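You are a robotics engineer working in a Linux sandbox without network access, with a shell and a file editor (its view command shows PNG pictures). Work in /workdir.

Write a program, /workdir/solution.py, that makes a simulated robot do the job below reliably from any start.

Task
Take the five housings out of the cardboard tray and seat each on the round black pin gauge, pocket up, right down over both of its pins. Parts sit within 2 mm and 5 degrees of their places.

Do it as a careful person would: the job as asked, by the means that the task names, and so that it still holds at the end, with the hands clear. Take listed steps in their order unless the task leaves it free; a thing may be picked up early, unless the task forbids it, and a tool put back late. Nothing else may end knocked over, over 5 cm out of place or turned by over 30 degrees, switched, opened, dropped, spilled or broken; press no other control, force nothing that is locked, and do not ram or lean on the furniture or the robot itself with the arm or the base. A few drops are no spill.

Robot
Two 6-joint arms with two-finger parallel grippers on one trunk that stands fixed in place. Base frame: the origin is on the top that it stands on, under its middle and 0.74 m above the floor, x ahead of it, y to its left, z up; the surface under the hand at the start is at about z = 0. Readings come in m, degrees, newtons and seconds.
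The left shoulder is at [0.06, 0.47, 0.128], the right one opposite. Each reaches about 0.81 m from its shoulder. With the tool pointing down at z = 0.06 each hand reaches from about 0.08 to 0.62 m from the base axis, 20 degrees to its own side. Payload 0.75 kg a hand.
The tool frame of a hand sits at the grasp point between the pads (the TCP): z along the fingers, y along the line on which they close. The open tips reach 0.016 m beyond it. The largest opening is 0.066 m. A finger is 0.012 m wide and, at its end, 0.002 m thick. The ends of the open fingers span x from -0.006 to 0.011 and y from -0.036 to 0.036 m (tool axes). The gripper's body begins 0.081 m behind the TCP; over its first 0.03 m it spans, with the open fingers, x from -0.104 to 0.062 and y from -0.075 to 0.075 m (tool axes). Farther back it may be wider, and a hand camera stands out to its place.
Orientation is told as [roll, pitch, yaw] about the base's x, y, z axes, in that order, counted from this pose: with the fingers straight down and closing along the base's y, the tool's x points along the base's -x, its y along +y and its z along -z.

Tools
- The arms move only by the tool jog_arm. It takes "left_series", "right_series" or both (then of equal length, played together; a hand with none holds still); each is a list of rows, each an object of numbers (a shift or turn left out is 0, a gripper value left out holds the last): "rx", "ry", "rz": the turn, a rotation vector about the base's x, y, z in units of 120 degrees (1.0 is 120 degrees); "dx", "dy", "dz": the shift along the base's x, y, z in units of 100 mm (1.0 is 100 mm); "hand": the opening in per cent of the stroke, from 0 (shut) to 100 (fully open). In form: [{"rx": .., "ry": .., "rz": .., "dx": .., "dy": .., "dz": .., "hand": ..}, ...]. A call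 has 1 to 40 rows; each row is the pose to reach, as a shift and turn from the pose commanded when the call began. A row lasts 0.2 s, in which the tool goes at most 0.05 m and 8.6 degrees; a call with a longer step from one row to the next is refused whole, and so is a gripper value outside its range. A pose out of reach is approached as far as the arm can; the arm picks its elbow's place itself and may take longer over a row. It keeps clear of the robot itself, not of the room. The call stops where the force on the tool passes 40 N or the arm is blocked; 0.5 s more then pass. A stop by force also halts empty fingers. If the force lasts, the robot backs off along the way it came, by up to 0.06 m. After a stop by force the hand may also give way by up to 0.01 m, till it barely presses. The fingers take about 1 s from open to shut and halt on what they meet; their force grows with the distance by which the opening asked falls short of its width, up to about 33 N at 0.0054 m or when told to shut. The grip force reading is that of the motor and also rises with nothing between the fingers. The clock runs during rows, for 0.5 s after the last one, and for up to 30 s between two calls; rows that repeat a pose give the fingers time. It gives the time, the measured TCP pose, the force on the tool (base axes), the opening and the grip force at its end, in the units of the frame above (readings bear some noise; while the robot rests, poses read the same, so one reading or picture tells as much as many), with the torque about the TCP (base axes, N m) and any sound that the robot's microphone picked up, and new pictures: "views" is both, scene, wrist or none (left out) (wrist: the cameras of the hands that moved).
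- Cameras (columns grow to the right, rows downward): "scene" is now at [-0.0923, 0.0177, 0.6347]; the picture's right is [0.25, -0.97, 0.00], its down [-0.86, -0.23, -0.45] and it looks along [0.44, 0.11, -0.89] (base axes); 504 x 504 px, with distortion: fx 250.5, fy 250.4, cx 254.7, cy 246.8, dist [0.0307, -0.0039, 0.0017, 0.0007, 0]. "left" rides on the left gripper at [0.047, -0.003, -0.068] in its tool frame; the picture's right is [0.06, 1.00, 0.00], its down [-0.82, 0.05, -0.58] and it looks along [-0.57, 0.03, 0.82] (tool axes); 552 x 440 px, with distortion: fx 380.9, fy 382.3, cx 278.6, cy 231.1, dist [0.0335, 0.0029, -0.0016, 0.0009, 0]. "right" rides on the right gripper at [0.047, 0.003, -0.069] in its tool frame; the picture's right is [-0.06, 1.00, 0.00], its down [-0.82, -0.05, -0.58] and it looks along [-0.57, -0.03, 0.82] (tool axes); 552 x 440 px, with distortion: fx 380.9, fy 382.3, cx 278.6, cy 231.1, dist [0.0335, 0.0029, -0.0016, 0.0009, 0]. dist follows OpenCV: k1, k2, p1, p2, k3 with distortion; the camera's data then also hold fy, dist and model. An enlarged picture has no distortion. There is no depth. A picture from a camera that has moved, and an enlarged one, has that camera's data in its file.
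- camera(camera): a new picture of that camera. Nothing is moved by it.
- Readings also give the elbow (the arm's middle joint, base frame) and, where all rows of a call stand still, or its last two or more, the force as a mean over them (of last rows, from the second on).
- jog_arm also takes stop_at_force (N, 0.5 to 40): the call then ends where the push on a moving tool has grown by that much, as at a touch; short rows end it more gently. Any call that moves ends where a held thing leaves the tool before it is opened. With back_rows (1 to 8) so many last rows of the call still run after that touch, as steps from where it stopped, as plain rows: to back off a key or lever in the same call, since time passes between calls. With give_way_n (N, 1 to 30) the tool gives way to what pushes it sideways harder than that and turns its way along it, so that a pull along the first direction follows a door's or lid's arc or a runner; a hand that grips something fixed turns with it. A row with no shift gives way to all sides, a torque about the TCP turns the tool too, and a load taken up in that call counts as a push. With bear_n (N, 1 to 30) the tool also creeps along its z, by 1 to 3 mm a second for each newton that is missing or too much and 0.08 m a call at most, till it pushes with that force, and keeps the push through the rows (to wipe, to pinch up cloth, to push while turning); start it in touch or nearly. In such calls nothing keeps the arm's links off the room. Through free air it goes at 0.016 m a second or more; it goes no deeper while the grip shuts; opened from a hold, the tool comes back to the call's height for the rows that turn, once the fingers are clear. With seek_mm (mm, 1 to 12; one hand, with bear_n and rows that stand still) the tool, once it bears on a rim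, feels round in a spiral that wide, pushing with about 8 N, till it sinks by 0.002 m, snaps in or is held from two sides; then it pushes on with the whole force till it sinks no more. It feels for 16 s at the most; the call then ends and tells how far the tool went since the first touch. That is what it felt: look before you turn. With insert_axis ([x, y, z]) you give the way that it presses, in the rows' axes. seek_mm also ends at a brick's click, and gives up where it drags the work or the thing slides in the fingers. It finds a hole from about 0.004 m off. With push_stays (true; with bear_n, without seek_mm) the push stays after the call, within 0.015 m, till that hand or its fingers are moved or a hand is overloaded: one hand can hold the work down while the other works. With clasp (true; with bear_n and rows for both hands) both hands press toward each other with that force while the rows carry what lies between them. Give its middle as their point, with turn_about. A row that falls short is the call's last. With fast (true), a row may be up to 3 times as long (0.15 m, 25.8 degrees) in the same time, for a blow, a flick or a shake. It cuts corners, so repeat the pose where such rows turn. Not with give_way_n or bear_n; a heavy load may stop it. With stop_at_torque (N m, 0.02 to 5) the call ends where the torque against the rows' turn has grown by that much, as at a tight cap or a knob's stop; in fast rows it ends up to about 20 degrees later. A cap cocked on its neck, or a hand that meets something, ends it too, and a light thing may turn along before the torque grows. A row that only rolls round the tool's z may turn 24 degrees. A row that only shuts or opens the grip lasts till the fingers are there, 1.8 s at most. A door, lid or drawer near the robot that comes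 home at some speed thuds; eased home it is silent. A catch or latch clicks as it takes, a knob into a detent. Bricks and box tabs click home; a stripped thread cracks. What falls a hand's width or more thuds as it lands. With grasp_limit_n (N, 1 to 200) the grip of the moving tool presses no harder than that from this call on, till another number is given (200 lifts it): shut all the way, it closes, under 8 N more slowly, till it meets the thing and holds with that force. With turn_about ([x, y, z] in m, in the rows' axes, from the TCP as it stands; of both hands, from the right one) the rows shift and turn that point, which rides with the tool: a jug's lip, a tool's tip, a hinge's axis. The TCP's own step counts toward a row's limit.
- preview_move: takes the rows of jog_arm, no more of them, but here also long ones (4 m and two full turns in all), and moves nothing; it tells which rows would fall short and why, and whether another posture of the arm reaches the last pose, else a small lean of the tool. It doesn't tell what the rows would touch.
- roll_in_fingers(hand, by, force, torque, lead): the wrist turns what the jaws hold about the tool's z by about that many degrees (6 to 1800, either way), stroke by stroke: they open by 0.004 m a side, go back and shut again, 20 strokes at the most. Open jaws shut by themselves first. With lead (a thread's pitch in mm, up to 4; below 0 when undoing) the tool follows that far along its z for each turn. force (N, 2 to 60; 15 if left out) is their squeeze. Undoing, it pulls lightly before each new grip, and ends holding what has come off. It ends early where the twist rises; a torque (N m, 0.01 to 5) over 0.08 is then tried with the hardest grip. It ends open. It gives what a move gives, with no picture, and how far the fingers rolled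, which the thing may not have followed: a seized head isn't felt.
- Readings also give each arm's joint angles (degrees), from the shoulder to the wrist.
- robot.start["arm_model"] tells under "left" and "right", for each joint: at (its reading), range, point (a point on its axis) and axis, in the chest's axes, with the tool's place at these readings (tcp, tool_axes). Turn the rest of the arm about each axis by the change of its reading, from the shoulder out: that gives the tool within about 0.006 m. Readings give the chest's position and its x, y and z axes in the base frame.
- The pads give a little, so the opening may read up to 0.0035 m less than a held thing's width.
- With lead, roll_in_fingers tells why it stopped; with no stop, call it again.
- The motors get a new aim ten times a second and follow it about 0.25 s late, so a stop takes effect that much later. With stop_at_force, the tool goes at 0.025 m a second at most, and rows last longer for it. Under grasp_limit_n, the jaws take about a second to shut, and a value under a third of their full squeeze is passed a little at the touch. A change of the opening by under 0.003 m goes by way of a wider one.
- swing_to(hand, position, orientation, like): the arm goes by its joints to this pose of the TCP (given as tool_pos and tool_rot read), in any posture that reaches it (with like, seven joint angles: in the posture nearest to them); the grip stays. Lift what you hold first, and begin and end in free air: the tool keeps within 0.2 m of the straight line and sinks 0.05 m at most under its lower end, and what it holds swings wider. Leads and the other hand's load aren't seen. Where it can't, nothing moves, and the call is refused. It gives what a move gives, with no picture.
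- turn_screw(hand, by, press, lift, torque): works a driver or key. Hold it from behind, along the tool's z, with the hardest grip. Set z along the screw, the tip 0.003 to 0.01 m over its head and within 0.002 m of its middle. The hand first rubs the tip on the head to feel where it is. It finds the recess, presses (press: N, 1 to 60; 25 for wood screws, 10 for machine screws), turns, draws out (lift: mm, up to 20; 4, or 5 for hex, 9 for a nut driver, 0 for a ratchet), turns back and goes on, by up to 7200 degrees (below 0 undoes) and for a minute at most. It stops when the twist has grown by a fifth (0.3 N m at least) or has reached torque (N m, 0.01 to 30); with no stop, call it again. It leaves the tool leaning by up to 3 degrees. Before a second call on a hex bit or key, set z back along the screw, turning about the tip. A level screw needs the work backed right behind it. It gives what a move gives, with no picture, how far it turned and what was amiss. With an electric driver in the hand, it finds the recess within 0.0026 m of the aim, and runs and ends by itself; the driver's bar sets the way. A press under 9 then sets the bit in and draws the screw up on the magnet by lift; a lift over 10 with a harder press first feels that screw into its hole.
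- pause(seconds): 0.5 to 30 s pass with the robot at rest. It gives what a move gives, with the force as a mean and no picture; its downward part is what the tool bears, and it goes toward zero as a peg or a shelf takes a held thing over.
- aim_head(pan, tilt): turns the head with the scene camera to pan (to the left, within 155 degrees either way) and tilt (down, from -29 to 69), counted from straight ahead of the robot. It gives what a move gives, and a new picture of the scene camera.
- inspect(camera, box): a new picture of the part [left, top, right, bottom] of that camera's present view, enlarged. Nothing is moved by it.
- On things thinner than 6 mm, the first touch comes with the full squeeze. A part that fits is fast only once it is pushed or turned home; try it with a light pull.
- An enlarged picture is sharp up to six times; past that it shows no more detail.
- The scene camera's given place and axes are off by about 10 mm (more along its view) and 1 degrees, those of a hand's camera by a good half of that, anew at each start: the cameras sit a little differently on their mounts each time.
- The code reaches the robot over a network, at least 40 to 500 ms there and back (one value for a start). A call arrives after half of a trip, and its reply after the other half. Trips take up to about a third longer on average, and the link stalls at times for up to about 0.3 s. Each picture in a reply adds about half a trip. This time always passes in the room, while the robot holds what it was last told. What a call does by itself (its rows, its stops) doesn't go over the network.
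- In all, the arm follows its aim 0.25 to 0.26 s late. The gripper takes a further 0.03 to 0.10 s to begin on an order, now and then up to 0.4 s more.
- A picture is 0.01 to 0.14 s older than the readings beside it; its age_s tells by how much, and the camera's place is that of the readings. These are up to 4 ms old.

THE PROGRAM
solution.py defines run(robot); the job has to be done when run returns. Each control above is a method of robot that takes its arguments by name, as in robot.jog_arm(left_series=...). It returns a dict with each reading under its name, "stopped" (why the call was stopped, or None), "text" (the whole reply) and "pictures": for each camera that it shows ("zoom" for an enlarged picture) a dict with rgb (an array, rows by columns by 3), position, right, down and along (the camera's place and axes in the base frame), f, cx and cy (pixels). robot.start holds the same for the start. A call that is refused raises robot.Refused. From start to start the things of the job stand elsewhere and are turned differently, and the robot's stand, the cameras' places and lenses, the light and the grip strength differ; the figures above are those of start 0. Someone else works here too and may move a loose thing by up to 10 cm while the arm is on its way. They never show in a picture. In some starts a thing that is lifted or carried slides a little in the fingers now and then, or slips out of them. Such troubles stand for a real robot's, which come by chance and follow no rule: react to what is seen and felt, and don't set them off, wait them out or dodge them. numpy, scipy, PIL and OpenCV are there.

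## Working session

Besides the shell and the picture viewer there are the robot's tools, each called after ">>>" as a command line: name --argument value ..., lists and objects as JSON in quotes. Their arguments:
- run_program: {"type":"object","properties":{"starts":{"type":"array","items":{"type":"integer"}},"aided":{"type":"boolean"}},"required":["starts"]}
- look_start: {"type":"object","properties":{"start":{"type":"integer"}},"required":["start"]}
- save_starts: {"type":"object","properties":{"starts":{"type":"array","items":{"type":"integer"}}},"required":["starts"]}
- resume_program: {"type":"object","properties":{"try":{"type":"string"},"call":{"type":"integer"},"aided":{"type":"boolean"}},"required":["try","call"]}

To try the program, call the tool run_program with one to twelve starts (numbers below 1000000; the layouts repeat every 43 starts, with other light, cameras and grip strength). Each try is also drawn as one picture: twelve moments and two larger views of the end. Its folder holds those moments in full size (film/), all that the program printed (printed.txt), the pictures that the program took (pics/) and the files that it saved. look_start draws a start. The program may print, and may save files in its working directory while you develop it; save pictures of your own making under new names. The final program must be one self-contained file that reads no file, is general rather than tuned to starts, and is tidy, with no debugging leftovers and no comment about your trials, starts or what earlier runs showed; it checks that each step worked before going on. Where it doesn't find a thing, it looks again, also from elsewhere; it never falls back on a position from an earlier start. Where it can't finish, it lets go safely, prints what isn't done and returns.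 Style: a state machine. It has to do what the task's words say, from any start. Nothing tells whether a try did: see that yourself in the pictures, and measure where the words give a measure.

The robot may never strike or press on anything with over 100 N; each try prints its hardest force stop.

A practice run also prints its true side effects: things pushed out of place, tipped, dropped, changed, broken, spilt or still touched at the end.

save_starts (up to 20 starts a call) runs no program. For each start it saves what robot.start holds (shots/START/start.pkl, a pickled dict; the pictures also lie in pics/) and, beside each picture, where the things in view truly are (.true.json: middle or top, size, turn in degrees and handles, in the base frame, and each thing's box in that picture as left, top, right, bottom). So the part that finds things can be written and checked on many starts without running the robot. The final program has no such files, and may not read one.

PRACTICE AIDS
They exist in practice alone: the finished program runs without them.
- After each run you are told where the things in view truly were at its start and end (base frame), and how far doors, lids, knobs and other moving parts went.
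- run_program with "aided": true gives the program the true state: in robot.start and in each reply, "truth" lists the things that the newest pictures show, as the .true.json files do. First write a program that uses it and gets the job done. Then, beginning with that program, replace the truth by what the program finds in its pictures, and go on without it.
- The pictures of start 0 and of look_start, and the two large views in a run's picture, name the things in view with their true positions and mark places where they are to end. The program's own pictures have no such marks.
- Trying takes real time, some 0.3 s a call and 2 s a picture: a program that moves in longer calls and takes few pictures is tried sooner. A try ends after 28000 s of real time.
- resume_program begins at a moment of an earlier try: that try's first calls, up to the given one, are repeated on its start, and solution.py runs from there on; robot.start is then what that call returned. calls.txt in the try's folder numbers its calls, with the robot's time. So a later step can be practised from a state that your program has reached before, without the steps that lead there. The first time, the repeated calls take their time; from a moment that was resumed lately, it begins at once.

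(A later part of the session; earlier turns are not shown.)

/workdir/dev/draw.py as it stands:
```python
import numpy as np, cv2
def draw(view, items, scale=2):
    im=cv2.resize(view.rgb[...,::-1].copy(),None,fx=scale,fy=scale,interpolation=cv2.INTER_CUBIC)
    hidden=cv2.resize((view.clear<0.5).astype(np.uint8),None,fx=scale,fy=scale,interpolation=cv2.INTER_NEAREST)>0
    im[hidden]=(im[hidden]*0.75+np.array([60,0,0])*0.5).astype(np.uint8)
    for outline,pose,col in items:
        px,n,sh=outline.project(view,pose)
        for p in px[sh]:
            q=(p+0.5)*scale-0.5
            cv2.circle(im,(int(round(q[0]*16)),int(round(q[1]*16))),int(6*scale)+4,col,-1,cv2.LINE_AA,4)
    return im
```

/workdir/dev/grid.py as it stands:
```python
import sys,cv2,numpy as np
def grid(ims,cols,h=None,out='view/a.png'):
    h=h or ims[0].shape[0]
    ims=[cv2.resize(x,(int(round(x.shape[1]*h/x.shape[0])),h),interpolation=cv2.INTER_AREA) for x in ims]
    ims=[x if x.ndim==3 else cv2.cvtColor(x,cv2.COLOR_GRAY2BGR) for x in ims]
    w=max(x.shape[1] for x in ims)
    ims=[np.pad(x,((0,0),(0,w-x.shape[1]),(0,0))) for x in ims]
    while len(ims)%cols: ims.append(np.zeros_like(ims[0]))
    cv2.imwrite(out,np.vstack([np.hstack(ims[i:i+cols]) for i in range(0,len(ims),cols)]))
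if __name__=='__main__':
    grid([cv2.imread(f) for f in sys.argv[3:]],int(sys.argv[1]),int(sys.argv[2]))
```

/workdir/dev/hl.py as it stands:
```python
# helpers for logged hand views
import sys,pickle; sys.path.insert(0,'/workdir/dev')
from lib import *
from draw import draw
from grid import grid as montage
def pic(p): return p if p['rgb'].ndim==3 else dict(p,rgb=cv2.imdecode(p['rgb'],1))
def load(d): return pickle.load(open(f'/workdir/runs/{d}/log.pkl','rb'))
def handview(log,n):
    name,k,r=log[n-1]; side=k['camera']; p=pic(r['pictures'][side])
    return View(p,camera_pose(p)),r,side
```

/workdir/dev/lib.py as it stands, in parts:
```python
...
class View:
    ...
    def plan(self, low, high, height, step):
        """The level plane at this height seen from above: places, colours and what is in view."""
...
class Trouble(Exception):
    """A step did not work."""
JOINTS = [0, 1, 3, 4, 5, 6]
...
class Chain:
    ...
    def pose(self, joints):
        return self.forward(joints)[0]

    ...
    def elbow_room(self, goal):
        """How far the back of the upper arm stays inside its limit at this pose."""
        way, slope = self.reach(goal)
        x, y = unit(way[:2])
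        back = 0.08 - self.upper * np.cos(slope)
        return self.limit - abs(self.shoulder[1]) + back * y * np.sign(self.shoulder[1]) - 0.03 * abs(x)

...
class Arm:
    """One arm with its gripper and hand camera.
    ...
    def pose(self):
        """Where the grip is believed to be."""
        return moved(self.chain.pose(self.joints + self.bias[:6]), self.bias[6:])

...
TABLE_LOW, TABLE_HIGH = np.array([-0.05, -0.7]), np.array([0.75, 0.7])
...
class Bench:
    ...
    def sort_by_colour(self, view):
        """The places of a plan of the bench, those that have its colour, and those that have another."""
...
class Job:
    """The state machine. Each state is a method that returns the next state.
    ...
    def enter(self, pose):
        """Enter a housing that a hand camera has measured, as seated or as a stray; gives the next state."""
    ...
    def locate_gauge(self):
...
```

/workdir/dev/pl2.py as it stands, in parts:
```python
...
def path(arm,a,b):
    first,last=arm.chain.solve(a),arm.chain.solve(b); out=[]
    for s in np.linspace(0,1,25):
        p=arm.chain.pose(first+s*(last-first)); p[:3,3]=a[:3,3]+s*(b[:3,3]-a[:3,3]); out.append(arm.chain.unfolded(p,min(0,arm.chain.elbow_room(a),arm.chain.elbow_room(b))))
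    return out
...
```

>>> run_program --starts '[85,86,87,88,89,90,91,92]' --aided true

```text
start 85: the program ran to its end; ended at 1232 s after 513 calls; force stops 0; side effects: none; picture: runs/023_start85/film.png
truly, at the start (base frame, m): deburred housing middle [0.338, 0.308, 0.012], turned -4.0 degrees; deburred housing middle [0.386, 0.21, 0.012], turned -75.0 degrees; deburred housing middle [0.299, 0.079, 0.012], turned 160.0 degrees; deburred housing middle [0.394, 0.058, 0.012], turned -80.0 degrees; deburred housing middle [0.289, -0.036, 0.012], turned -53.0 degrees; tagged cardboard tray middle [0.336, 0.123, 0.026], turned 4.0 degrees; gauging leaflet middle [0.646, -0.163, 0.133], turned -95.0 degrees
truly, at the end (base frame, m): deburred housing middle [0.349, -0.178, 0.027], turned -108.0 degrees; deburred housing middle [0.39, -0.235, 0.027], turned 180.0 degrees; deburred housing middle [0.282, -0.2, 0.027], turned -36.0 degrees; deburred housing middle [0.349, -0.292, 0.027], turned 108.0 degrees; deburred housing middle [0.282, -0.27, 0.027], turned 36.0 degrees; tagged cardboard tray middle [0.336, 0.123, 0.026], turned 4.0 degrees
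carry: dropped
approach: the housing is not where it was
carry: dropped
take: the right arm stopped: a pose is out of its reach
carry: dropped
All housings are seated.

start 86: the program ran to its end; ended at 2112 s after 724 calls; force stops 0; side effects: none; picture: runs/023_start86/film.png
truly, at the start (base frame, m): deburred housing middle [0.327, 0.46, 0.012], turned -140.0 degrees; deburred housing middle [0.373, 0.341, 0.012], turned -130.0 degrees; deburred housing middle [0.295, 0.308, 0.012], turned 55.0 degrees; deburred housing middle [0.342, 0.166, 0.012], turned -20.0 degrees; deburred housing middle [0.217, 0.128, 0.012], turned -60.0 degrees; tagged cardboard tray middle [0.325, 0.284, 0.026], turned -15.0 degrees
truly, at the end (base frame, m): deburred housing middle [0.282, -0.1, 0.027], turned -37.0 degrees; deburred housing middle [0.39, -0.135, 0.027], turned 180.0 degrees; deburred housing middle [0.349, -0.078, 0.027], turned -108.0 degrees; deburred housing middle [0.349, -0.192, 0.027], turned 108.0 degrees; deburred housing middle [0.281, -0.17, 0.027], turned 36.0 degrees; tagged cardboard tray middle [0.325, 0.285, 0.026], turned -15.0 degrees
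carry: dropped
approach: the left arm stopped: a pose is out of its reach
take: the housing is no longer where it was
take: the housing is no longer where it was
carry: dropped
carry: dropped
approach: the housing is not where it was
approach: the housing has been moved
approach: the housing has been moved
take: the housing is no longer where it was
choose: no housing can be reached
All housings are seated.

start 87: the program ran to its end; ended at 1211 s after 615 calls; force stops 0; side effects: none; picture: runs/023_start87/film.png
truly, at the start (base frame, m): deburred housing middle [0.316, -0.333, 0.012], turned -135.0 degrees; deburred housing middle [0.228, -0.251, 0.012], turned 76.0 degrees; deburred housing middle [0.284, -0.186, 0.012], turned -99.0 degrees; deburred housing middle [0.205, -0.108, 0.012], turned -39.0 degrees; deburred housing middle [0.206, 0.002, 0.012], turned -103.0 degrees; tagged cardboard tray middle [0.246, -0.178, 0.026], turned -169.0 degrees
truly, at the end (base frame, m): deburred housing middle [0.219, 0.2, 0.027], turned 144.0 degrees; deburred housing middle [0.152, 0.178, 0.027], turned 72.0 degrees; deburred housing middle [0.219, 0.27, 0.027], turned -144.0 degrees; deburred housing middle [0.11, 0.235, 0.027], turned 0.0 degrees; deburred housing middle [0.152, 0.292, 0.027], turned -72.0 degrees; tagged cardboard tray middle [0.247, -0.177, 0.026], turned -169.0 degrees
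carry: dropped
carry: dropped
carry: dropped
All housings are seated.

start 88: the program ran to its end; ended at 2411 s after 909 calls; force stops 0; side effects: none; picture: runs/023_start88/film.png
truly, at the start (base frame, m): deburred housing middle [0.232, 0.361, 0.012], turned -157.0 degrees; deburred housing middle [0.335, 0.29, 0.012], turned 175.0 degrees; deburred housing middle [0.226, 0.268, 0.012], turned -94.0 degrees; deburred housing middle [0.319, 0.152, 0.012], turned -115.0 degrees; deburred housing middle [0.194, 0.158, 0.012], turned 103.0 degrees; tagged cardboard tray middle [0.276, 0.244, 0.026], turned -11.0 degrees
truly, at the end (base frame, m): deburred housing middle [0.231, -0.1, 0.027], turned -36.0 degrees; deburred housing middle [0.299, -0.192, 0.027], turned 108.0 degrees; deburred housing middle [0.231, -0.171, 0.027], turned 36.0 degrees; deburred housing middle [0.179, 0.046, 0.024], turned -13.0 degrees; deburred housing middle [0.34, -0.135, 0.027], turned -180.0 degrees; tagged cardboard tray middle [0.272, 0.235, 0.026], turned -10.0 degrees
carry: dropped
approach: the housing is not where it was
carry: dropped
carry: dropped
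carry: the left arm stopped: stopped in row 15 (left hand): the held thing left the tool; the commanded pose is now the measured one
take: the housing is no longer where it was
carry: the right arm stopped: stopped in row 10 (right hand): the held thing left the tool; the commanded pose is now the measured one
carry: the right arm stopped: stopped in row 11 (right hand): the held thing left the tool; the commanded pose is now the measured one
choose: no housing can be reached
carry: the left arm stopped: stopped in row 10 (left hand): the held thing left the tool; the commanded pose is now the measured one
carry: the right arm stopped: stopped in row 12 (right hand): the held thing left the tool; the commanded pose is now the measured one
carry: the right arm stopped: stopped in row 13 (right hand): the held thing left the tool; the commanded pose is now the measured one
sweep: a housing is missing
Not done: 1 of the 5 housings not seated.

start 89: the program ran to its end; ended at 2510 s after 799 calls; force stops 0; side effects: none; picture: runs/023_start89/film.png
truly, at the start (base frame, m): deburred housing middle [0.165, 0.239, 0.012], turned 105.0 degrees; deburred housing middle [0.251, 0.188, 0.012], turned -114.0 degrees; deburred housing middle [0.185, 0.134, 0.012], turned 71.0 degrees; deburred housing middle [0.27, 0.061, 0.012], turned 87.0 degrees; deburred housing middle [0.243, -0.062, 0.012], turned -8.0 degrees; tagged cardboard tray middle [0.221, 0.12, 0.026], turned 1.0 degrees; gauging leaflet middle [0.637, 0.012, 0.133], turned -96.0 degrees
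truly, at the end (base frame, m): deburred housing middle [0.39, -0.235, 0.027], turned -180.0 degrees; deburred housing middle [0.282, -0.199, 0.027], turned -36.0 degrees; deburred housing middle [0.349, -0.292, 0.027], turned 108.0 degrees; deburred housing middle [0.282, -0.27, 0.027], turned 36.0 degrees; deburred housing middle [0.167, -0.088, 0.024], turned 8.0 degrees; tagged cardboard tray middle [0.221, 0.12, 0.026], turned 1.0 degrees
carry: the right arm stopped: stopped in row 13 (right hand): the held thing left the tool; the commanded pose is now the measured one
carry: dropped
sweep: a housing is missing
carry: dropped
carry: dropped
carry: the left arm stopped: stopped in row 12 (left hand): the held thing left the tool; the commanded pose is now the measured one
carry: the right arm stopped: stopped in row 15 (right hand): the held thing left the tool; the commanded pose is now the measured one
carry: the right arm stopped: stopped in row 15 (right hand): the held thing left the tool; the commanded pose is now the measured one
choose: no housing can be reached
choose: no housing can be reached
Not done: 1 of the 5 housings not seated.

start 90: the program ran to its end; ended at 1137 s after 546 calls; force stops 0; side effects: none; picture: runs/023_start90/film.png
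truly, at the start (base frame, m): deburred housing middle [0.251, 0.286, 0.012], turned -97.0 degrees; deburred housing middle [0.366, 0.239, 0.012], turned -122.0 degrees; deburred housing middle [0.272, 0.197, 0.012], turned -160.0 degrees; deburred housing middle [0.351, 0.127, 0.012], turned -155.0 degrees; deburred housing middle [0.343, 0.005, 0.012], turned -134.0 degrees; gauging leaflet middle [0.578, 0.027, 0.133], turned -91.0 degrees; tagged cardboard tray middle [0.312, 0.177, 0.026], turned 8.0 degrees
truly, at the end (base frame, m): deburred housing middle [0.299, -0.128, 0.027], turned -108.0 degrees; deburred housing middle [0.34, -0.185, 0.027], turned 180.0 degrees; deburred housing middle [0.232, -0.15, 0.027], turned -36.0 degrees; deburred housing middle [0.299, -0.242, 0.027], turned 108.0 degrees; deburred housing middle [0.232, -0.22, 0.027], turned 36.0 degrees; tagged cardboard tray middle [0.312, 0.177, 0.026], turned 8.0 degrees
carry: dropped
take: the housing is no longer where it was
carry: dropped
carry: the left arm stopped: stopped in row 11 (left hand): the held thing left the tool; the commanded pose is now the measured one
carry: dropped
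All housings are seated.

start 91: the program ran to its end; ended at 3181 s after 1008 calls; force stops 0; side effects: none; picture: runs/023_start91/film.png
truly, at the start (base frame, m): deburred housing middle [0.116, 0.278, 0.012], turned 105.0 degrees; deburred housing middle [0.274, 0.207, 0.012], turned -68.0 degrees; deburred housing middle [0.214, 0.075, 0.012], turned -79.0 degrees; deburred housing middle [0.286, 0.068, 0.012], turned 100.0 degrees; deburred housing middle [0.194, -0.031, 0.012], turned 75.0 degrees; tagged cardboard tray middle [0.215, 0.128, 0.026], turned 12.0 degrees; gauging leaflet middle [0.538, -0.09, 0.133], turned -84.0 degrees
truly, at the end (base frame, m): deburred housing middle [0.29, -0.235, 0.027], turned -180.0 degrees; deburred housing middle [0.182, -0.2, 0.027], turned -36.0 degrees; deburred housing middle [0.249, -0.292, 0.027], turned 108.0 degrees; deburred housing middle [0.182, -0.27, 0.027], turned 36.0 degrees; deburred housing middle [0.249, -0.178, 0.027], turned -108.0 degrees; tagged cardboard tray middle [0.215, 0.131, 0.026], turned 12.0 degrees
carry: dropped
carry: dropped
carry: dropped
approach: the housing is not where it was
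approach: the housing is not where it was
approach: the housing is not where it was
approach: the housing is not where it was
approach: the housing is not where it was
approach: the housing is not where it was
sweep: the left arm stopped: stopped in row 9 (left hand): the arm was blocked; the commanded pose is now the measured one
choose: no housing can be reached
approach: the housing is not where it was
All housings are seated.

start 92: the program ran to its end; ended at 1784 s after 688 calls; force stops 0; side effects: none; picture: runs/023_start92/film.png
truly, at the start (base frame, m): deburred housing middle [0.366, 0.373, 0.012], turned 163.0 degrees; deburred housing middle [0.388, 0.235, 0.012], turned -22.0 degrees; deburred housing middle [0.159, 0.128, 0.009], turned -78.0 degrees; deburred housing middle [0.411, 0.135, 0.012], turned -28.0 degrees; deburred housing middle [0.338, 0.005, 0.012], turned 162.0 degrees; tagged cardboard tray middle [0.356, 0.192, 0.026], turned -2.0 degrees; gauging leaflet middle [0.62, -0.154, 0.133], turned -102.0 degrees
truly, at the end (base frame, m): deburred housing middle [0.39, -0.235, 0.027], turned 180.0 degrees; deburred housing middle [0.282, -0.2, 0.027], turned -36.0 degrees; deburred housing middle [0.349, -0.292, 0.027], turned 108.0 degrees; deburred housing middle [0.282, -0.27, 0.027], turned 36.0 degrees; deburred housing middle [0.279, -0.014, 0.024], turned 172.0 degrees; tagged cardboard tray middle [0.356, 0.192, 0.026], turned -2.0 degrees; gauging leaflet middle [0.62, -0.154, 0.133], turned -102.0 degrees
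carry: dropped
carry: dropped
take: the housing is no longer where it was
carry: the left arm stopped: stopped in row 11 (left hand): the held thing left the tool; the commanded pose is now the measured one
carry: dropped
take: the housing is no longer where it was
choose: no housing can be reached
choose: no housing can be reached
choose: no housing can be reached
choose: no housing can be reached
choose: no housing can be reached
Not done: 1 of the 5 housings not seated.
```

```bash
cd /workdir; cat > dev/br2.sh <<'EOF'
#!/bin/bash
# only events about awkward housings
awk -v a=${2:-0} -v b=${3:-99999} '{n=substr($1,2)+0} n>=a && n<=b' /workdir/runs/$1/diag.txt | grep -P "MISCHIEF|   move.*(shove|t[1-9]\d+\.\d\) (diam|pinch))|toppled\?.* q0\.(5[7-9]|[6-9])|TROUBLE|enter.*t[1-9]\d+\.\d\)|\] (sweep|put_aside)|END" | sed 's/| truth.*//; s/toppled? \[[^]]*\]/top?/; s/TROUBLE \(.*\) Trouble(/!\1 /; s/ tray (.*//; s/  */ /g' | cut -c1-125
EOF
chmod +x dev/br2.sh; for s in 88 89 92; do echo == $s; dev/br2.sh 023_start$s | head -42; done
```

```text
== 88
[35] MISCHIEF drop (176.7,50.6,74.6 y7.7 t0.2)
[36] !carry 'dropped') 
[59] top? (188.6,45.6,28.9 y27.5 t90.8) q0.61 n [ 0.11 0.99 -0.01] x [ 0.82 -0.1 -0.56]
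[59] move left (188.6,45.6,28.9 y27.5 t90.8) shove merit 0.5 -> (149.9,55.9,28.9 y27.5 t90.8) None
[62] !approach 'the housing is not where it was') 
[83] top? (188.4,45.5,29.5 y27.2 t90.6) q0.61 n [ 0.11 0.99 -0.01] x [ 0.83 -0.1 -0.55]
[83] move left (188.4,45.5,29.5 y27.2 t90.6) shove merit 0.6 -> (149.7,55.8,29.5 y27.2 t90.6) None
[85] top? (213.3,49.4,23.7 y21.4 t87.8) q0.60 n [0.16 0.99 0.04] x [ 0.85 -0.12 -0.51]
[87] move left (188.4,45.5,29.5 y27.2 t90.6) shove merit 0.6 -> (149.7,55.8,29.5 y27.2 t90.6) None
[115] sweep t=267
[118] top? (161.6,52.1,29.4 y27.7 t90.1) q0.66 n [ 0.07 1. -0. ] x [ 0.85 -0.06 -0.53]
[118] enter (161.6,52.1,29.4 y27.7 t90.1) [-46.3,140.6,11.9,-76.2,55.0,49.4]
[137] MISCHIEF drop (143.1,63.4,72.3 y6.7 t0.5)
[138] !carry 'dropped') 
[161] top? (156.4,103.5,19.8 y-64.5 t177.9) q0.74 n [-0.03 -0.03 -1. ] x [ 0.87 -0.5 -0.01]
[179] MISCHIEF drop (157.2,74.6,72.9 y-23.6 t0.4)
[180] !carry 'dropped') 
[203] top? (142.6,60.6,26.7 y171.7 t149.5) q0.63 n [-0.46 0.21 -0.86] x [ 0.64 -0.59 -0.49]
[293] !carry 'the left arm stopped: stopped in row 15 (left hand): the held thing left the tool; the commanded pose is now th
[307] !take 'the housing is no longer where it was') 
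[433] !carry 'the right arm stopped: stopped in row 10 (right hand): the held thing left the tool; the commanded pose is now 
[455] !carry 'the right arm stopped: stopped in row 11 (right hand): the held thing left the tool; the commanded pose is now 
[504] !choose 'no housing can be reached') 
[525] top? (156.9,103.9,19.3 y-60.7 t177.7) q0.72 n [-0.03 -0.03 -1. ] x [ 0.87 -0.5 -0.01]
[525] move left (156.9,103.9,19.3 y-60.7 t177.7) diam 320 150 merit 2.7 -> (87.2,-67.4,30.1 y60.0 t115.0) None
[528] top? (151.2,103.5,20.7 y12.2 t178.1) q0.80 n [ 0.01 0.03 -1. ] x [ 0.87 -0.5 -0.01]
[539] !carry 'the left arm stopped: stopped in row 10 (left hand): the held thing left the tool; the commanded pose is now th
[565] top? (153.8,100.6,21.2 y-66.8 t178.0) q0.74 n [-0.03 -0.02 -1. ] x [ 0.81 -0.58 -0.01]
[565] move left (153.8,100.6,21.2 y-66.8 t178.0) diam 140 -165 merit 4.7 -> (114.0,-37.2,28.4 y75.0 t145.0) None
[568] top? (151.0,102.9,18.3 y100.1 t177.9) q0.83 n [ 0.02 -0.03 -1. ] x [ 0.81 -0.59 0.03]
[598] top? (113.4,-46.7,13.8 y27.8 t177.5) q0.81 n [ 0.04 0.01 -1. ] x [-0.99 0.14 -0.04]
[598] enter (113.4,-46.7,13.8 y27.8 t177.5) [-94.6,41.8,-3.7,66.8,164.9,2.0]
[598] move right (113.4,-46.7,13.8 y27.8 t177.5) diam 350 -150 merit 2.5 -> (404.8,-266.9,42.7 y135.0 t100.0) None
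[600] top? (112.4,-46.1,14.6 y20.4 t174.4) q0.79 n [-0.1 -0.01 -1. ] x [-0.98 0.17 0.09]
[614] !carry 'the right arm stopped: stopped in row 12 (right hand): the held thing left the tool; the commanded pose is now 
[625] top? (141.0,-31.2,13.7 y-17.4 t178.7) q0.81 n [-0.02 -0. -1. ] x [-0.76 -0.65 0.02]
[625] enter (141.0,-31.2,13.7 y-17.4 t178.7) [-66.9,57.2,-3.8,7.6,-178.5,0.3]
[625] move right (141.0,-31.2,13.7 y-17.4 t178.7) diam 310 -180 merit 10.6 -> (402.8,-265.9,33.0 y165.0 t130.0) None
[627] top? (141.4,-31.5,14.0 y64.5 t177.2) q0.79 n [ 0.03 0.04 -1. ] x [-0.76 -0.65 -0.05]
[672] top? (402.3,-261.4,17.4 y64.4 t179.5) q0.75 n [ 0. 0.01 -1. ] x [-0.61 -0.79 -0.01]
[672] move right (402.3,-261.4,17.4 y64.4 t179.5) diam 310 -150 merit 3.9 -> (403.5,-267.6,31.3 y165.0 t100.0) None
[675] top? (403.9,-262.5,16.5 y-138.5 t178.5) q0.81 n [-0.02 0.02 -1. ] x [-0.62 -0.79 -0. ]
== 89
[29] !carry 'the right arm stopped: stopped in row 13 (right hand): the held thing left the tool; the commanded pose is now t
[53] MISCHIEF drop (200.2,-92.7,73.4 y32.1 t0.1)
[54] !carry 'dropped') 
[77] top? (197.0,-88.8,27.8 y46.3 t90.3) q0.60 n [-0.22 0.98 -0.01] x [ 0.81 0.18 -0.55]
[77] move right (197.0,-88.8,27.8 y46.3 t90.3) shove merit 3.1 -> (157.0,-88.8,27.8 y46.3 t90.3) None
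[80] top? (195.6,-89.1,29.8 y48.2 t90.3) q0.60 n [-0.25 0.97 -0.01] x [ 0.8 0.2 -0.56]
[106] top? (186.7,-89.7,27.9 y42.6 t90.4) q0.61 n [-0.16 0.99 -0.01] x [ 0.83 0.13 -0.55]
[106] move right (186.7,-89.7,27.9 y42.6 t90.4) shove merit 2.5 -> (146.7,-89.7,27.9 y42.6 t90.4) None
[135] sweep t=284
[150] top? (278.4,40.9,17.9 y19.6 t173.5) q0.67 n [ 0.09 -0.07 -0.99] x [ 0.06 1. -0.06]
[158] top? (181.7,212.3,3.7 y102.0 t7.2) q0.77 n [-0.12 0.05 0.99] x [-0.2 0.98 -0.07]
[160] top? (268.0,187.2,4.4 y-117.8 t4.3) q0.85 n [ 0.01 -0.07 1. ] x [-0.47 -0.88 -0.06]
[191] !sweep 'a housing is missing') 
[250] MISCHIEF drop (247.0,-104.1,76.6 y31.6 t0.4)
[251] !carry 'dropped') 
[274] top? (288.8,-111.6,24.3 y-23.2 t89.3) q0.65 n [ 0.15 -0.99 0.01] x [ 0.84 0.12 -0.53]
[274] move right (288.8,-111.6,24.3 y-23.2 t89.3) diam 310 -75 merit 2.9 -> (490.6,-333.5,12.2 y150.0 t25.0) None
[277] top? (287.4,-108.7,25.3 y-22.4 t91.6) q0.62 n [ 0.17 -0.99 -0.03] x [ 0.83 0.16 -0.53]
[407] MISCHIEF drop (274.5,-115.6,71.5 y96.1 t0.3)
[408] !carry 'dropped') 
[432] sweep t=1381
[435] top? (214.6,-103.4,26.2 y-146.0 t90.6) q0.60 n [ 0.02 -1. -0.01] x [-0.84 -0.01 -0.54]
[435] enter (214.6,-103.4,26.2 y-146.0 t90.6) [-58.6,86.2,8.7,57.3,85.4,-83.2]
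[435] move right (214.6,-103.4,26.2 y-146.0 t90.6) shove merit 1.2 -> (284.6,-103.4,26.2 y-146.0 t90.6) None
[437] enter (206.5,-105.7,35.6 y-142.2 t91.5) [-66.8,83.9,18.1,60.4,83.2,-80.0]
[437] move right (206.5,-105.7,35.6 y-142.2 t91.5) diam 50 -75 merit 1.4 -> (491.2,-333.4,12.2 y60.0 t25.0) None
[439] top? (214.7,-119.1,26.1 y141.6 t90.2) q0.57 n [-0.01 1. -0. ] x [-0.78 -0.01 -0.63]
[439] enter (214.7,-119.1,26.1 y141.6 t90.2) [-58.6,70.5,8.6,-3.0,126.4,126.0]
[439] move right (214.7,-119.1,26.1 y141.6 t90.2) shove merit 0.3 -> (284.7,-119.1,26.1 y141.6 t90.2) None
[441] top? (209.8,-104.6,29.5 y-149.3 t90.9) q0.62 n [ 0.03 -1. -0.01] x [-0.87 -0.02 -0.49]
[441] enter (209.8,-104.6,29.5 y-149.3 t90.9) [-63.5,85.0,12.0,55.0,88.1,-85.3]
[441] move right (209.8,-104.6,29.5 y-149.3 t90.9) diam 60 -75 merit 0.5 -> (490.9,-333.5,10.6 y45.0 t25.0) None
[443] top? (214.4,-102.3,26.5 y-138.8 t90.7) q0.59 n [ 0.02 -1. -0.01] x [-0.77 -0.01 -0.64]
[443] enter (214.4,-102.1,26.7 y-138.7 t91.3) [-58.8,87.6,9.2,62.0,80.8,-77.6]
[443] move right (214.4,-102.1,26.7 y-138.7 t91.3) shove merit 0.3 -> (284.4,-102.1,26.7 y-138.7 t91.3) None
[445] enter (207.3,-105.7,35.5 y-143.1 t91.6) [-65.9,83.9,18.0,60.4,83.7,-80.5]
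[445] move right (207.3,-105.7,35.5 y-143.1 t91.6) diam 50 -75 merit 1.5 -> (491.2,-333.4,12.2 y60.0 t25.0) None
[447] top? (215.0,-119.2,26.7 y141.0 t89.8) q0.60 n [-0.01 1. 0. ] x [-0.77 -0. -0.63]
[447] enter (215.0,-119.2,26.7 y141.0 t89.8) [-58.2,70.4,9.2,-3.6,125.6,126.2]
[447] move right (215.0,-119.2,26.7 y141.0 t89.8) shove merit 0.4 -> (285.0,-119.2,26.7 y141.0 t89.8) None
[449] top? (213.0,-103.7,25.8 y-145.9 t90.6) q0.60 n [ 0.02 -1. -0.01] x [-0.84 -0.01 -0.54]
[449] enter (213.0,-103.7,25.8 y-145.9 t90.6) [-60.3,85.9,8.3,57.5,85.1,-83.1]
== 92
[38] MISCHIEF drop (306.9,-38.1,74.6 y-166.1 t0.1)
[39] !carry 'dropped') 
[63] top? (269.3,-12.5,29.9 y-26.5 t91.9) q0.59 n [-0.11 -0.99 -0.03] x [ 0.93 -0.09 -0.35]
[79] MISCHIEF drop (241.3,33.4,74.0 y46.3 t0.3)
[80] !carry 'dropped') 
[103] top? (251.1,85.3,25.4 y119.4 t90.9) q0.59 n [-1. 0.06 -0.02] x [ 0.06 0.84 -0.54]
[103] move left (251.1,85.3,25.4 y119.4 t90.9) diam 60 -75 merit 1.2 -> (83.5,-69.1,10.6 y135.0 t25.0) None
[176] !take 'the housing is no longer where it was') 
[313] !carry 'the left arm stopped: stopped in row 11 (left hand): the held thing left the tool; the commanded pose is now th
[338] MISCHIEF drop (271.0,108.7,74.9 y80.0 t0.1)
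[339] !carry 'dropped') 
[363] top? (322.1,112.9,21.0 y-129.7 t179.7) q0.70 n [ 0. 0.01 -1. ] x [-0.3 0.95 0.01]
[363] move left (322.1,112.9,21.0 y-129.7 t179.7) diam 210 -150 merit 4.0 -> (88.1,-67.8,27.7 y-15.0 t100.0) None
[366] top? (321.4,112.0,17.7 y160.7 t176.6) q0.86 n [-0.04 -0.04 -1. ] x [-0.3 0.95 -0.03]
[369] !take 'the housing is no longer where it was') 
[392] top? (323.2,113.2,19.4 y-140.1 t179.6) q0.72 n [ 0. 0.01 -1. ] x [-0.3 0.95 0.01]
[392] move left (323.2,113.2,19.4 y-140.1 t179.6) diam 310 -180 merit 11.6 -> (86.4,-68.9,33.0 y-120.0 t130.0) None
[395] top? (335.5,109.3,30.5 y86.6 t171.8) q0.81 n [ 0.14 0.02 -0.99] x [-0.29 0.96 -0.03]
[397] move left (323.2,113.2,19.4 y-140.1 t179.6) diam 310 -180 merit 11.6 -> (86.4,-68.9,33.0 y-120.0 t130.0) None
[399] top? (323.5,115.9,20.7 y11.2 t175.5) q0.76 n [-0.07 0.04 -1. ] x [-0.32 0.95 0.06]
[430] top? (84.6,-64.8,15.6 y141.7 t178.5) q0.80 n [ 0.02 -0.02 -1. ] x [ 0.64 -0.77 0.03]
[430] enter (84.6,-64.8,15.6 y141.7 t178.5) [-191.1,137.7,-1.9,131.2,-123.2,2.4]
[430] move right (84.6,-64.8,15.6 y141.7 t178.5) diam 150 -150 merit 6.7 -> (141.9,-177.8,27.7 y-165.0 t100.0) None
[432] top? (83.1,-65.6,14.9 y-104.1 t178.4) q0.79 n [ 0.03 0.01 -1. ] x [ 0.65 -0.76 0.01]
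[583] !choose 'no housing can be reached') 
[604] top? (271.5,-12.7,31.1 y-11.3 t92.3) q0.62 n [-0.12 -0.99 -0.04] x [ 0.99 -0.12 -0.08]
[604] !choose 'no housing can be reached') 
[625] top? (266.4,-29.4,29.6 y-30.7 t87.7) q0.59 n [0.11 0.99 0.04] x [ 0.9 -0.12 0.41]
[625] !choose 'no housing can be reached') 
[646] top? (271.2,-12.9,31.3 y-12.0 t91.6) q0.63 n [-0.12 -0.99 -0.03] x [ 0.99 -0.11 -0.09]
[646] !choose 'no housing can be reached') 
[667] top? (285.5,-31.6,28.1 y-122.7 t87.2) q0.66 n [0.11 0.99 0.05] x [-0.45 0. 0.89]
[667] !choose 'no housing can be reached') 
[688] top? (271.5,-12.6,31.4 y-11.0 t92.5) q0.62 n [-0.12 -0.99 -0.04] x [ 0.99 -0.12 -0.07]
[688] END cpu 721 patience 0 placed 4 t 1555.8
```

```bash
cd /workdir && dev/br2.sh 023_start91 | head -48; echo; dev/br2.sh 023_start88 676 | head -24; cat > dev/t11.py <<'EOF'
from hl import *
for run in sys.argv[1:]:
  start, log = load(run)
  for n,(name,k,r) in enumerate(log,1):
    sh=[str(v)[:100] for kk,v in r.items() if 'reach' in kk]
    if sh or (r.get('stopped') and 'left the tool' not in r['stopped']):
        side='left' if 'left_series' in k else 'right'
        print(run, n, len(k[side+'_series']), r[side+'_tool_pos'], r[side+'_tool_rot'], r[side+'_joint angles'], r[side+'_elbow'], r[side+'_contact_force'], sh, r['stopped'])
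EOF
cd dev; python t11.py 023_start85 023_start86 023_start91
```

```text
[32] MISCHIEF drop (231.9,-81.9,75.5 y9.9 t0.1)
[33] !carry 'dropped') 
[56] top? (256.0,-88.8,20.2 y-134.8 t171.9) q0.63 n [-0.05 0.13 -0.99] x [-1. 0.02 0.06]
[104] MISCHIEF drop (235.5,-99.3,77.3 y15.8 t0.5)
[105] !carry 'dropped') 
[128] sweep t=271
[147] MISCHIEF drop (224.8,-95.2,76.1 y20.4 t0.1)
[148] !carry 'dropped') 
[171] top? (232.0,-101.6,47.5 y-27.8 t138.8) q0.70 n [-0.03 -0.66 -0.75] x [ 0.91 0.29 -0.28]
[171] move right (232.0,-101.6,47.5 y-27.8 t138.8) shove merit 11.7 -> (192.0,-101.6,47.5 y-27.8 t138.8) None
[174] !approach 'the housing is not where it was') 
[195] top? (232.6,-101.9,46.3 y-44.3 t138.9) q0.67 n [-0.03 -0.66 -0.75] x [ 0.77 0.46 -0.44]
[195] move right (232.6,-101.9,46.3 y-44.3 t138.9) diam 300 -120 merit 3.2 -> (372.1,-357.7,23.6 y165.0 t70.0) None
[197] move right (232.6,-101.9,46.3 y-64.0 t138.9) diam 320 -105 merit 1.6 -> (372.4,-356.5,27.0 y150.0 t55.0) None
[199] !approach 'the housing is not where it was') 
[220] top? (231.8,-101.8,47.2 y-51.4 t136.2) q0.69 n [-0.11 -0.68 -0.72] x [ 0.81 0.36 -0.47]
[220] move right (231.8,-101.8,47.2 y-51.4 t136.2) diam 300 -120 merit 1.6 -> (372.1,-357.7,23.6 y165.0 t70.0) None
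[222] !approach 'the housing is not where it was') 
[243] top? (232.8,-102.0,46.0 y-43.5 t139.0) q0.68 n [-0.03 -0.66 -0.75] x [ 0.78 0.45 -0.43]
[243] move right (232.8,-102.0,46.0 y-43.5 t139.0) diam 120 120 merit 3.4 -> (377.3,-354.2,25.0 y-150.0 t85.0) None
[245] !approach 'the housing is not where it was') 
[266] top? (232.8,-101.9,46.1 y-43.9 t138.9) q0.69 n [-0.03 -0.66 -0.75] x [ 0.77 0.47 -0.44]
[266] move right (232.8,-101.9,46.1 y-43.9 t138.9) diam 120 105 merit 1.6 -> (376.9,-354.0,23.6 y-150.0 t70.0) None
[268] top? (244.6,-153.9,37.2 y138.1 t48.4) q0.57 n [0.02 0.75 0.66] x [-0.75 0.45 -0.48]
[268] !approach 'the housing is not where it was') 
[289] top? (231.8,-101.8,47.0 y-51.4 t136.0) q0.69 n [-0.11 -0.69 -0.72] x [ 0.8 0.37 -0.47]
[289] move right (231.8,-101.8,47.0 y-51.4 t136.0) shove merit 11.7 -> (191.8,-101.8,47.0 y-51.4 t136.0) None
[291] !approach 'the housing is not where it was') 
[312] top? (231.8,-101.6,47.5 y-41.8 t138.9) q0.68 n [-0.04 -0.66 -0.75] x [ 0.81 0.41 -0.41]
[312] sweep t=822
[314] top? (314.6,-119.1,25.9 y-123.8 t93.1) q0.57 n [-0.48 0.88 -0.05] x [-0.79 -0.4 0.46]
[318] top? (219.4,72.8,26.0 y83.6 t165.4) q0.58 n [ 0.25 0.05 -0.97] x [-0.45 0.89 -0.07]
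[337] !sweep 'the left arm stopped: stopped in row 9 (left hand): the arm was blocked; the commanded pose is now the measured
[360] top? (232.8,-102.0,46.0 y-43.6 t139.0) q0.68 n [-0.03 -0.66 -0.75] x [ 0.78 0.46 -0.43]
[360] sweep t=1207
[366] top? (219.2,78.7,22.4 y-94.7 t178.0) q0.71 n [ 0.04 0. -1. ] x [ 0.18 -0.98 0. ]
[372] top? (302.5,-103.4,21.6 y-116.1 t88.5) q0.69 n [ 0.48 -0.88 0.03] x [-0.71 -0.41 -0.58]
[372] enter (302.5,-103.4,21.6 y-116.1 t88.5) [50.1,52.0,4.1,74.6,47.7,-6.1]
[372] move right (302.5,-103.4,21.6 y-116.1 t88.5) diam 40 -75 merit 3.4 -> (371.5,-353.3,13.9 y75.0 t25.0) None
[374] top? (303.2,-99.9,24.5 y-103.2 t92.6) q0.57 n [ 0.49 -0.87 -0.05] x [-0.61 -0.3 -0.74]
[696] !choose 'no housing can be reached') 
[717] top? (225.7,-102.2,43.5 y9.4 t136.6) q0.71 n [-0.04 -0.69 -0.73] x [ 0.97 -0.21 0.15]
[717] move right (225.7,-102.2,43.5 y9.4 t136.6) shove merit 5.8 -> (295.7,-102.2,43.5 y9.4 t136.6) None
[720] top? (230.3,-107.9,29.0 y15.3 t134.6) q0.81 n [ 0. -0.71 -0.7 ] x [ 0.96 -0.18 0.19]
[722] move right (225.7,-102.2,43.5 y9.4 t136.6) shove merit 5.8 -> (295.7,-102.2,43.5 y9.4 t136.6) None
[724] top? (228.0,-102.3,39.6 y13.3 t136.6) q0.78 n [-0.02 -0.69 -0.73] x [ 0.96 -0.2 0.17]
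[751] top? (282.6,-100.2,22.6 y-48.6 t156.3) q0.67 n [-0.11 -0.39 -0.92] x [ 0.95 0.23 -0.21]
[751] move right (282.6,-100.2,22.6 y-48.6 t156.3) shove merit 0.8 -> (350.2,-118.3,22.6 y-48.6 t156.3) None

[720] top? (415.3,-264.5,23.2 y174.8 t91.6) q0.66 n [-0.47 0.88 -0.03] x [-0.73 -0.41 -0.55]
[720] move right (415.3,-264.5,23.2 y174.8 t91.6) diam 300 -90 merit 10.5 -> (402.7,-264.7,16.1 y180.0 t40.0) None
[767] !carry 'the right arm stopped: stopped in row 13 (right hand): the held thing left the tool; the commanded pose is now 
[860] sweep t=1943
[883] top? (202.5,-98.3,21.9 y30.6 t165.9) q0.60 n [-0.01 -0.24 -0.97] x [ 0.84 -0.53 0.13]
[908] !sweep 'a housing is missing') 
[909] END cpu 1264 patience -4 placed 4 t 2411.2
023_start85 330 7 [0.0883, -0.0681, 0.026] [3.5, -0.1, -112.1] [87.6, 19.6, 0.0, 103.8, -3.9, 57.9, -158.3] [0.0688, -0.3139, 0.3902] [0.6, -0.5, 8.5] ["row 2 (row 2: the arm would meet the robot's body; short by 0.004 m and 1.0 degrees)"] None
023_start86 63 30 [0.1216, 0.038, 0.097] [4.8, -39.0, 3.4] [97.8, 26.0, 0.0, 87.5, -37.1, 82.9, 113.0] [0.0357, 0.2863, 0.3698] [1.4, 10.5, 0.1] ["row 24 (row 24: the arm would meet the robot's body; short by 0.006 m and 1.0 degrees)"] None
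023_start91 337 22 [0.2398, 0.3355, 0.2024] [-0.6, 0.3, -28.0] [36.2, -25.2, 0.0, 119.5, 0.7, 85.9, 8.1] [-0.0012, 0.5119, 0.4241] [0.5, -2.0, -1.2] [] stopped in row 9 (left hand): the arm was blocked; the commanded pose is now the measured one
```

```bash
cd /workdir/dev && cat > t16.py <<'EOF'
from hl import *
start, log = load(sys.argv[1])
class Fake:
    def __init__(s,st): s.start=st
arms={s:Arm(Fake(start),s) for s in ('left','right')}
for n in range(int(sys.argv[2]), int(sys.argv[3])):
    name,k,r = log[n-1]
    if name in('jog_arm','swing_to'):
        side='left' if 'left_series' in k or k.get('hand')=='left' else 'right'; rows=k.get(side+'_series')
        a=arms[side]; a.chain.limit=0.575; p=a.chain.pose(np.radians(r[side+'_joint angles'])[JOINTS])
        print(n, name, side, len(rows) if rows else '', r['t'], r[side+'_tool_pos'], r[side+'_tool_rot'], r[side+'_joint angles'], r[side+'_elbow'], r[side+'_contact_force'], round(a.chain.elbow_room(p),3))
        if rows and r['stopped']: print(*[[round(v,2) for v in x.values()] for x in rows[:12]], sep='\n')
EOF
python t16.py 023_start91 330 341; cat > t17.py <<'EOF'
from hl import *
R='/workdir/runs/023_start91/'
start, log = load('023_start91')
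ims=[cv2.imread(R+f'ov/{n:04d}.jpg') for n in (174,199,245,268)]+[cv2.imread('/workdir/runs/023_start89/ov/%04d.jpg'%n) for n in (435,437)]
montage(ims,3,340,'/workdir/view/a.png')
EOF
python t17.py
```

```text
330 jog_arm left 3 1128.3 [0.3036, 0.4288, 0.2193] [-0.6, 0.7, -0.3] [9.0, -20.7, 0.0, 112.8, 0.7, 88.6, 8.7] [0.0103, 0.4802, 0.4305] [1.0, 0.7, -0.5] 0.055
331 jog_arm left 20 1133.2 [0.2409, 0.162, 0.165] [-0.8, 1.1, -59.1] [59.1, 1.5, 0.0, 100.3, 0.8, 79.3, -0.2] [0.0958, 0.4116, 0.4262] [-3.2, 4.1, -4.1] 0.079
333 jog_arm left 19 1165.1 [0.304, 0.4283, 0.2169] [-0.5, 1.3, -0.3] [9.2, -20.2, 0.0, 112.8, 0.7, 88.7, 8.8] [0.0134, 0.4781, 0.4282] [0.1, 1.1, -1.9] 0.055
334 jog_arm right 14 1168.8 [0.3685, -0.2978, 0.1662] [0.1, 0.0, 29.0] [29.1, 0.0, 0.0, 101.9, 0.1, 78.1, 0.0] [0.1108, -0.4412, 0.4278] [4.4, 1.8, 1.4] 0.069
336 jog_arm right 14 1198.0 [0.3023, -0.4423, 0.217] [0.0, -0.1, 0.0] [6.5, -21.8, 0.0, 114.1, 0.0, 87.7, 6.5] [0.0041, -0.4779, 0.4261] [-1.0, 0.8, -1.9] 0.06
337 jog_arm left 22 1200.7 [0.2398, 0.3355, 0.2024] [-0.6, 0.3, -28.0] [36.2, -25.2, 0.0, 119.5, 0.7, 85.9, 8.1] [-0.0012, 0.5119, 0.4241] [0.5, -2.0, -1.2] -0.01
[-0.03, -0.0, 0.03, -0.0, -0.01, -0.0]
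[-0.14, -0.16, 0.0, -0.0, -0.01, -0.04]
[-0.25, -0.31, -0.03, -0.0, -0.01, -0.08]
[-0.36, -0.46, -0.06, -0.0, -0.01, -0.12]
[-0.47, -0.61, -0.09, -0.0, -0.01, -0.16]
[-0.58, -0.76, -0.13, -0.0, -0.01, -0.2]
[-0.69, -0.92, -0.16, -0.0, -0.01, -0.23]
[-0.66, -1.19, -0.22, 0.0, 0.0, -0.27]
[-0.72, -1.41, -0.25, 0.0, 0.0, -0.31]
[-0.82, -1.61, -0.28, 0.0, 0.0, -0.35]
[-0.95, -1.78, -0.31, 0.0, 0.0, -0.39]
[-1.11, -1.91, -0.34, 0.0, 0.0, -0.43]
338 jog_arm left 6 1202.7 [0.2387, 0.337, 0.2095] [-0.5, 0.9, -28.0] [36.1, -25.2, 0.0, 118.2, 0.7, 87.9, 8.0] [-0.0012, 0.5119, 0.4241] [-1.4, 0.9, -6.1] -0.01
339 swing_to left  1203.6 [0.2391, 0.3373, 0.2097] [-0.6, 0.9, -28.0] [36.0, -25.2, 0.0, 118.1, 0.7, 87.9, 7.9] [0.0, 0.5117, 0.4236] [1.2, -1.7, -2.1] -0.01
340 jog_arm left 11 1206.6 [0.3031, 0.4277, 0.2166] [-0.5, 1.4, -0.1] [9.3, -20.3, 0.0, 113.0, 0.7, 88.7, 9.1] [0.0114, 0.4771, 0.4302] [-1.6, -0.7, -4.7] 0.055
```

View /workdir/view/a.png

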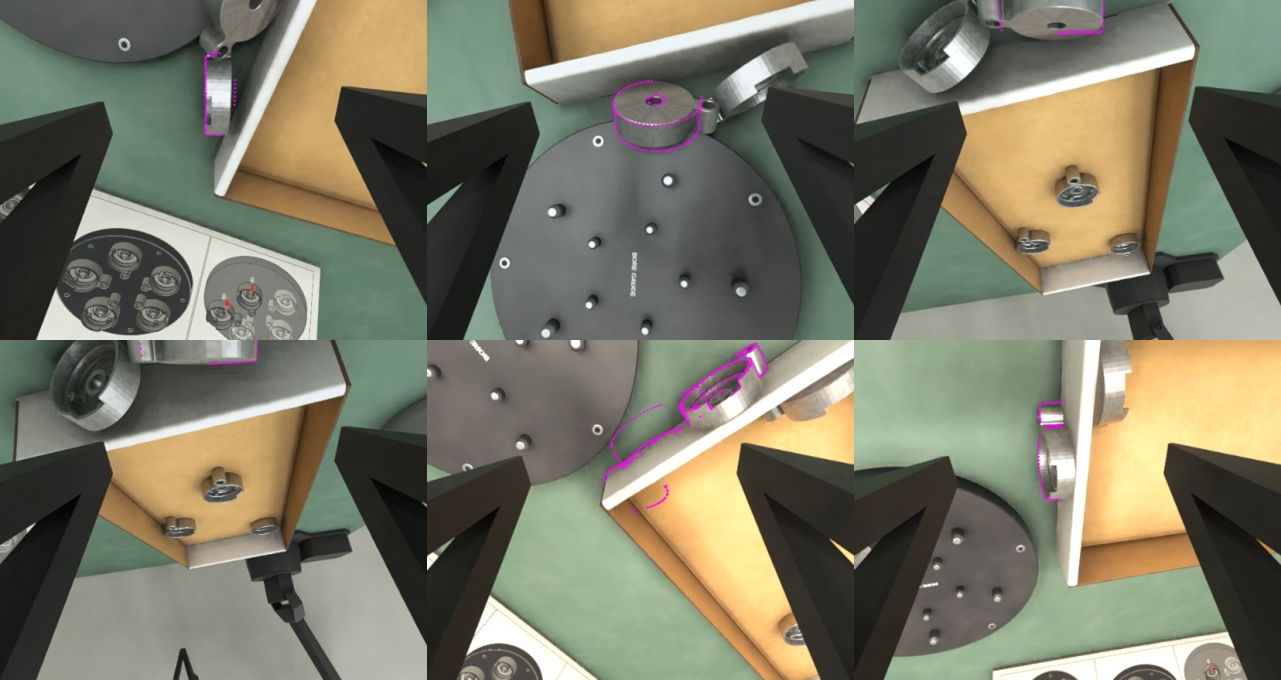

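```bash
cd /workdir/dev && cat > t18.py <<'EOF'
from hl import *
import glob, os, multiprocessing as mp
def one(run):
    try:
        start, log = load(run); views = pickle.load(open(f'/workdir/runs/{run}/views.pkl','rb'))
    except Exception as e: return None
    it=iter([x for x in log if x[0] in ('aim_head','camera','inspect') and (x[0]!='camera' or x[1]['camera']=='scene')])
    class R:
        def __getattr__(s,name):
            def call(**k):
                nm,kk,r=next(it); assert nm==name
                return dict(r,pictures={c:pic(p) for c,p in r['pictures'].items()})
            return call
    R.start=start
    job=Job(R()); job.locate_gauge()
    worst=[]
    for a in job.arms:
        lim=a.chain.limit; ext=[]
        for name,k,r in log:
            if name=='jog_arm' and a.side+'_series' in k:
                ext.append(lim-a.chain.elbow_room(a.chain.pose(np.radians(r[a.side+'_joint angles'])[JOINTS])))
        worst.append(f'{a.side} limit {lim:.3f} used {max(ext,default=0):.3f}')
    if run=='023_start91':
        pts,bare,_=job.bench.sort_by_colour(job.head.wide)
        im=job.head.wide.plan(TABLE_LOW,TABLE_HIGH,0,0.005)[1].astype(np.uint8); im2=im.copy(); im2[bare]=(255,0,0)
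        montage([job.head.wide.rgb[...,::-1].copy(), im[::-1,::-1,::-1].copy(), im2[::-1,::-1].copy()],3,330,'/workdir/view/a.png')
    return run, int(run.split('start')[1])%43, worst
if __name__=='__main__':
    runs=[os.path.basename(p) for pat in ('023_*','021_*','017_*','016_*') for p in sorted(glob.glob('/workdir/runs/'+pat))]
    with mp.Pool(2) as P:
        for x in P.imap(one,runs):
            if x: print(*x)
EOF
OMP_NUM_THREADS=1 OPENBLAS_NUM_THREADS=1 python t18.py | sed "s/[][']//g"
```

```text
023_start85 42 left limit 0.568 used 0.535, right limit 0.733 used 0.544
023_start86 0 left limit 0.678 used 0.571, right limit 0.733 used 0.562
023_start87 1 left limit 0.728 used 0.640, right limit 0.578 used 0.572
023_start88 2 left limit 0.688 used 0.665, right limit 0.733 used 0.691
023_start89 3 left limit 0.583 used 0.549, right limit 0.733 used 0.694
023_start90 4 left limit 0.633 used 0.562, right limit 0.733 used 0.557
023_start91 5 left limit 0.593 used 0.585, right limit 0.733 used 0.688
023_start92 6 left limit 0.568 used 0.517, right limit 0.733 used 0.546
021_start68 25 left limit 0.578 used 0.551, right limit 0.733 used 0.690
021_start69 26 left limit 0.588 used 0.581, right limit 0.733 used 0.650
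021_start70 27 left limit 0.583 used 0.515, right limit 0.733 used 0.545
021_start73 30 left limit 0.563 used 0.531, right limit 0.733 used 0.569
021_start75 32 left limit 0.578 used 0.534, right limit 0.733 used 0.588
021_start76 33 left limit 0.638 used 0.579, right limit 0.733 used 0.521
021_start78 35 left limit 0.583 used 0.515, right limit 0.733 used 0.540
021_start80 37 left limit 0.623 used 0.535, right limit 0.733 used 0.536
017_start51 8 left limit 0.588 used 0.563, right limit 0.733 used 0.539
017_start53 10 left limit 0.573 used 0.556, right limit 0.733 used 0.687
017_start56 13 left limit 0.583 used 0.562, right limit 0.733 used 0.629
017_start58 15 left limit 0.578 used 0.534, right limit 0.733 used 0.542
017_start59 16 left limit 0.573 used 0.575, right limit 0.733 used 0.540
017_start61 18 left limit 0.568 used 0.529, right limit 0.733 used 0.542
017_start62 19 left limit 0.578 used 0.515, right limit 0.733 used 0.541
017_start63 20 left limit 0.578 used 0.534, right limit 0.733 used 0.536
017_start64 21 left limit 0.588 used 0.523, right limit 0.733 used 0.590
017_start65 22 left limit 0.583 used 0.515, right limit 0.733 used 0.581
017_start66 23 left limit 0.578 used 0.534, right limit 0.733 used 0.541
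017_start67 24 left limit 0.593 used 0.550, right limit 0.733 used 0.536
016_start45 2 left limit 0.683 used 0.582, right limit 0.733 used 0.515
016_start46 3 left limit 0.573 used 0.574, right limit 0.733 used 0.612
016_start47 4 left limit 0.628 used 0.561, right limit 0.733 used 0.549
016_start48 5 left limit 0.578 used 0.553, right limit 0.733 used 0.598
016_start49 6 left limit 0.588 used 0.521, right limit 0.733 used 0.538
016_start50 7 left limit 0.588 used 0.587, right limit 0.733 used 0.594
016_start52 9 left limit 0.578 used 0.562, right limit 0.733 used 0.651
016_start54 11 left limit 0.638 used 0.572, right limit 0.733 used 0.544
016_start55 12 left limit 0.588 used 0.534, right limit 0.733 used 0.540
016_start79 36 left limit 0.573 used 0.558, right limit 0.733 used 0.602
016_start81 38 left limit 0.568 used 0.553, right limit 0.733 used 0.606
016_start84 41 left limit 0.573 used 0.573, right limit 0.733 used 0.607
```

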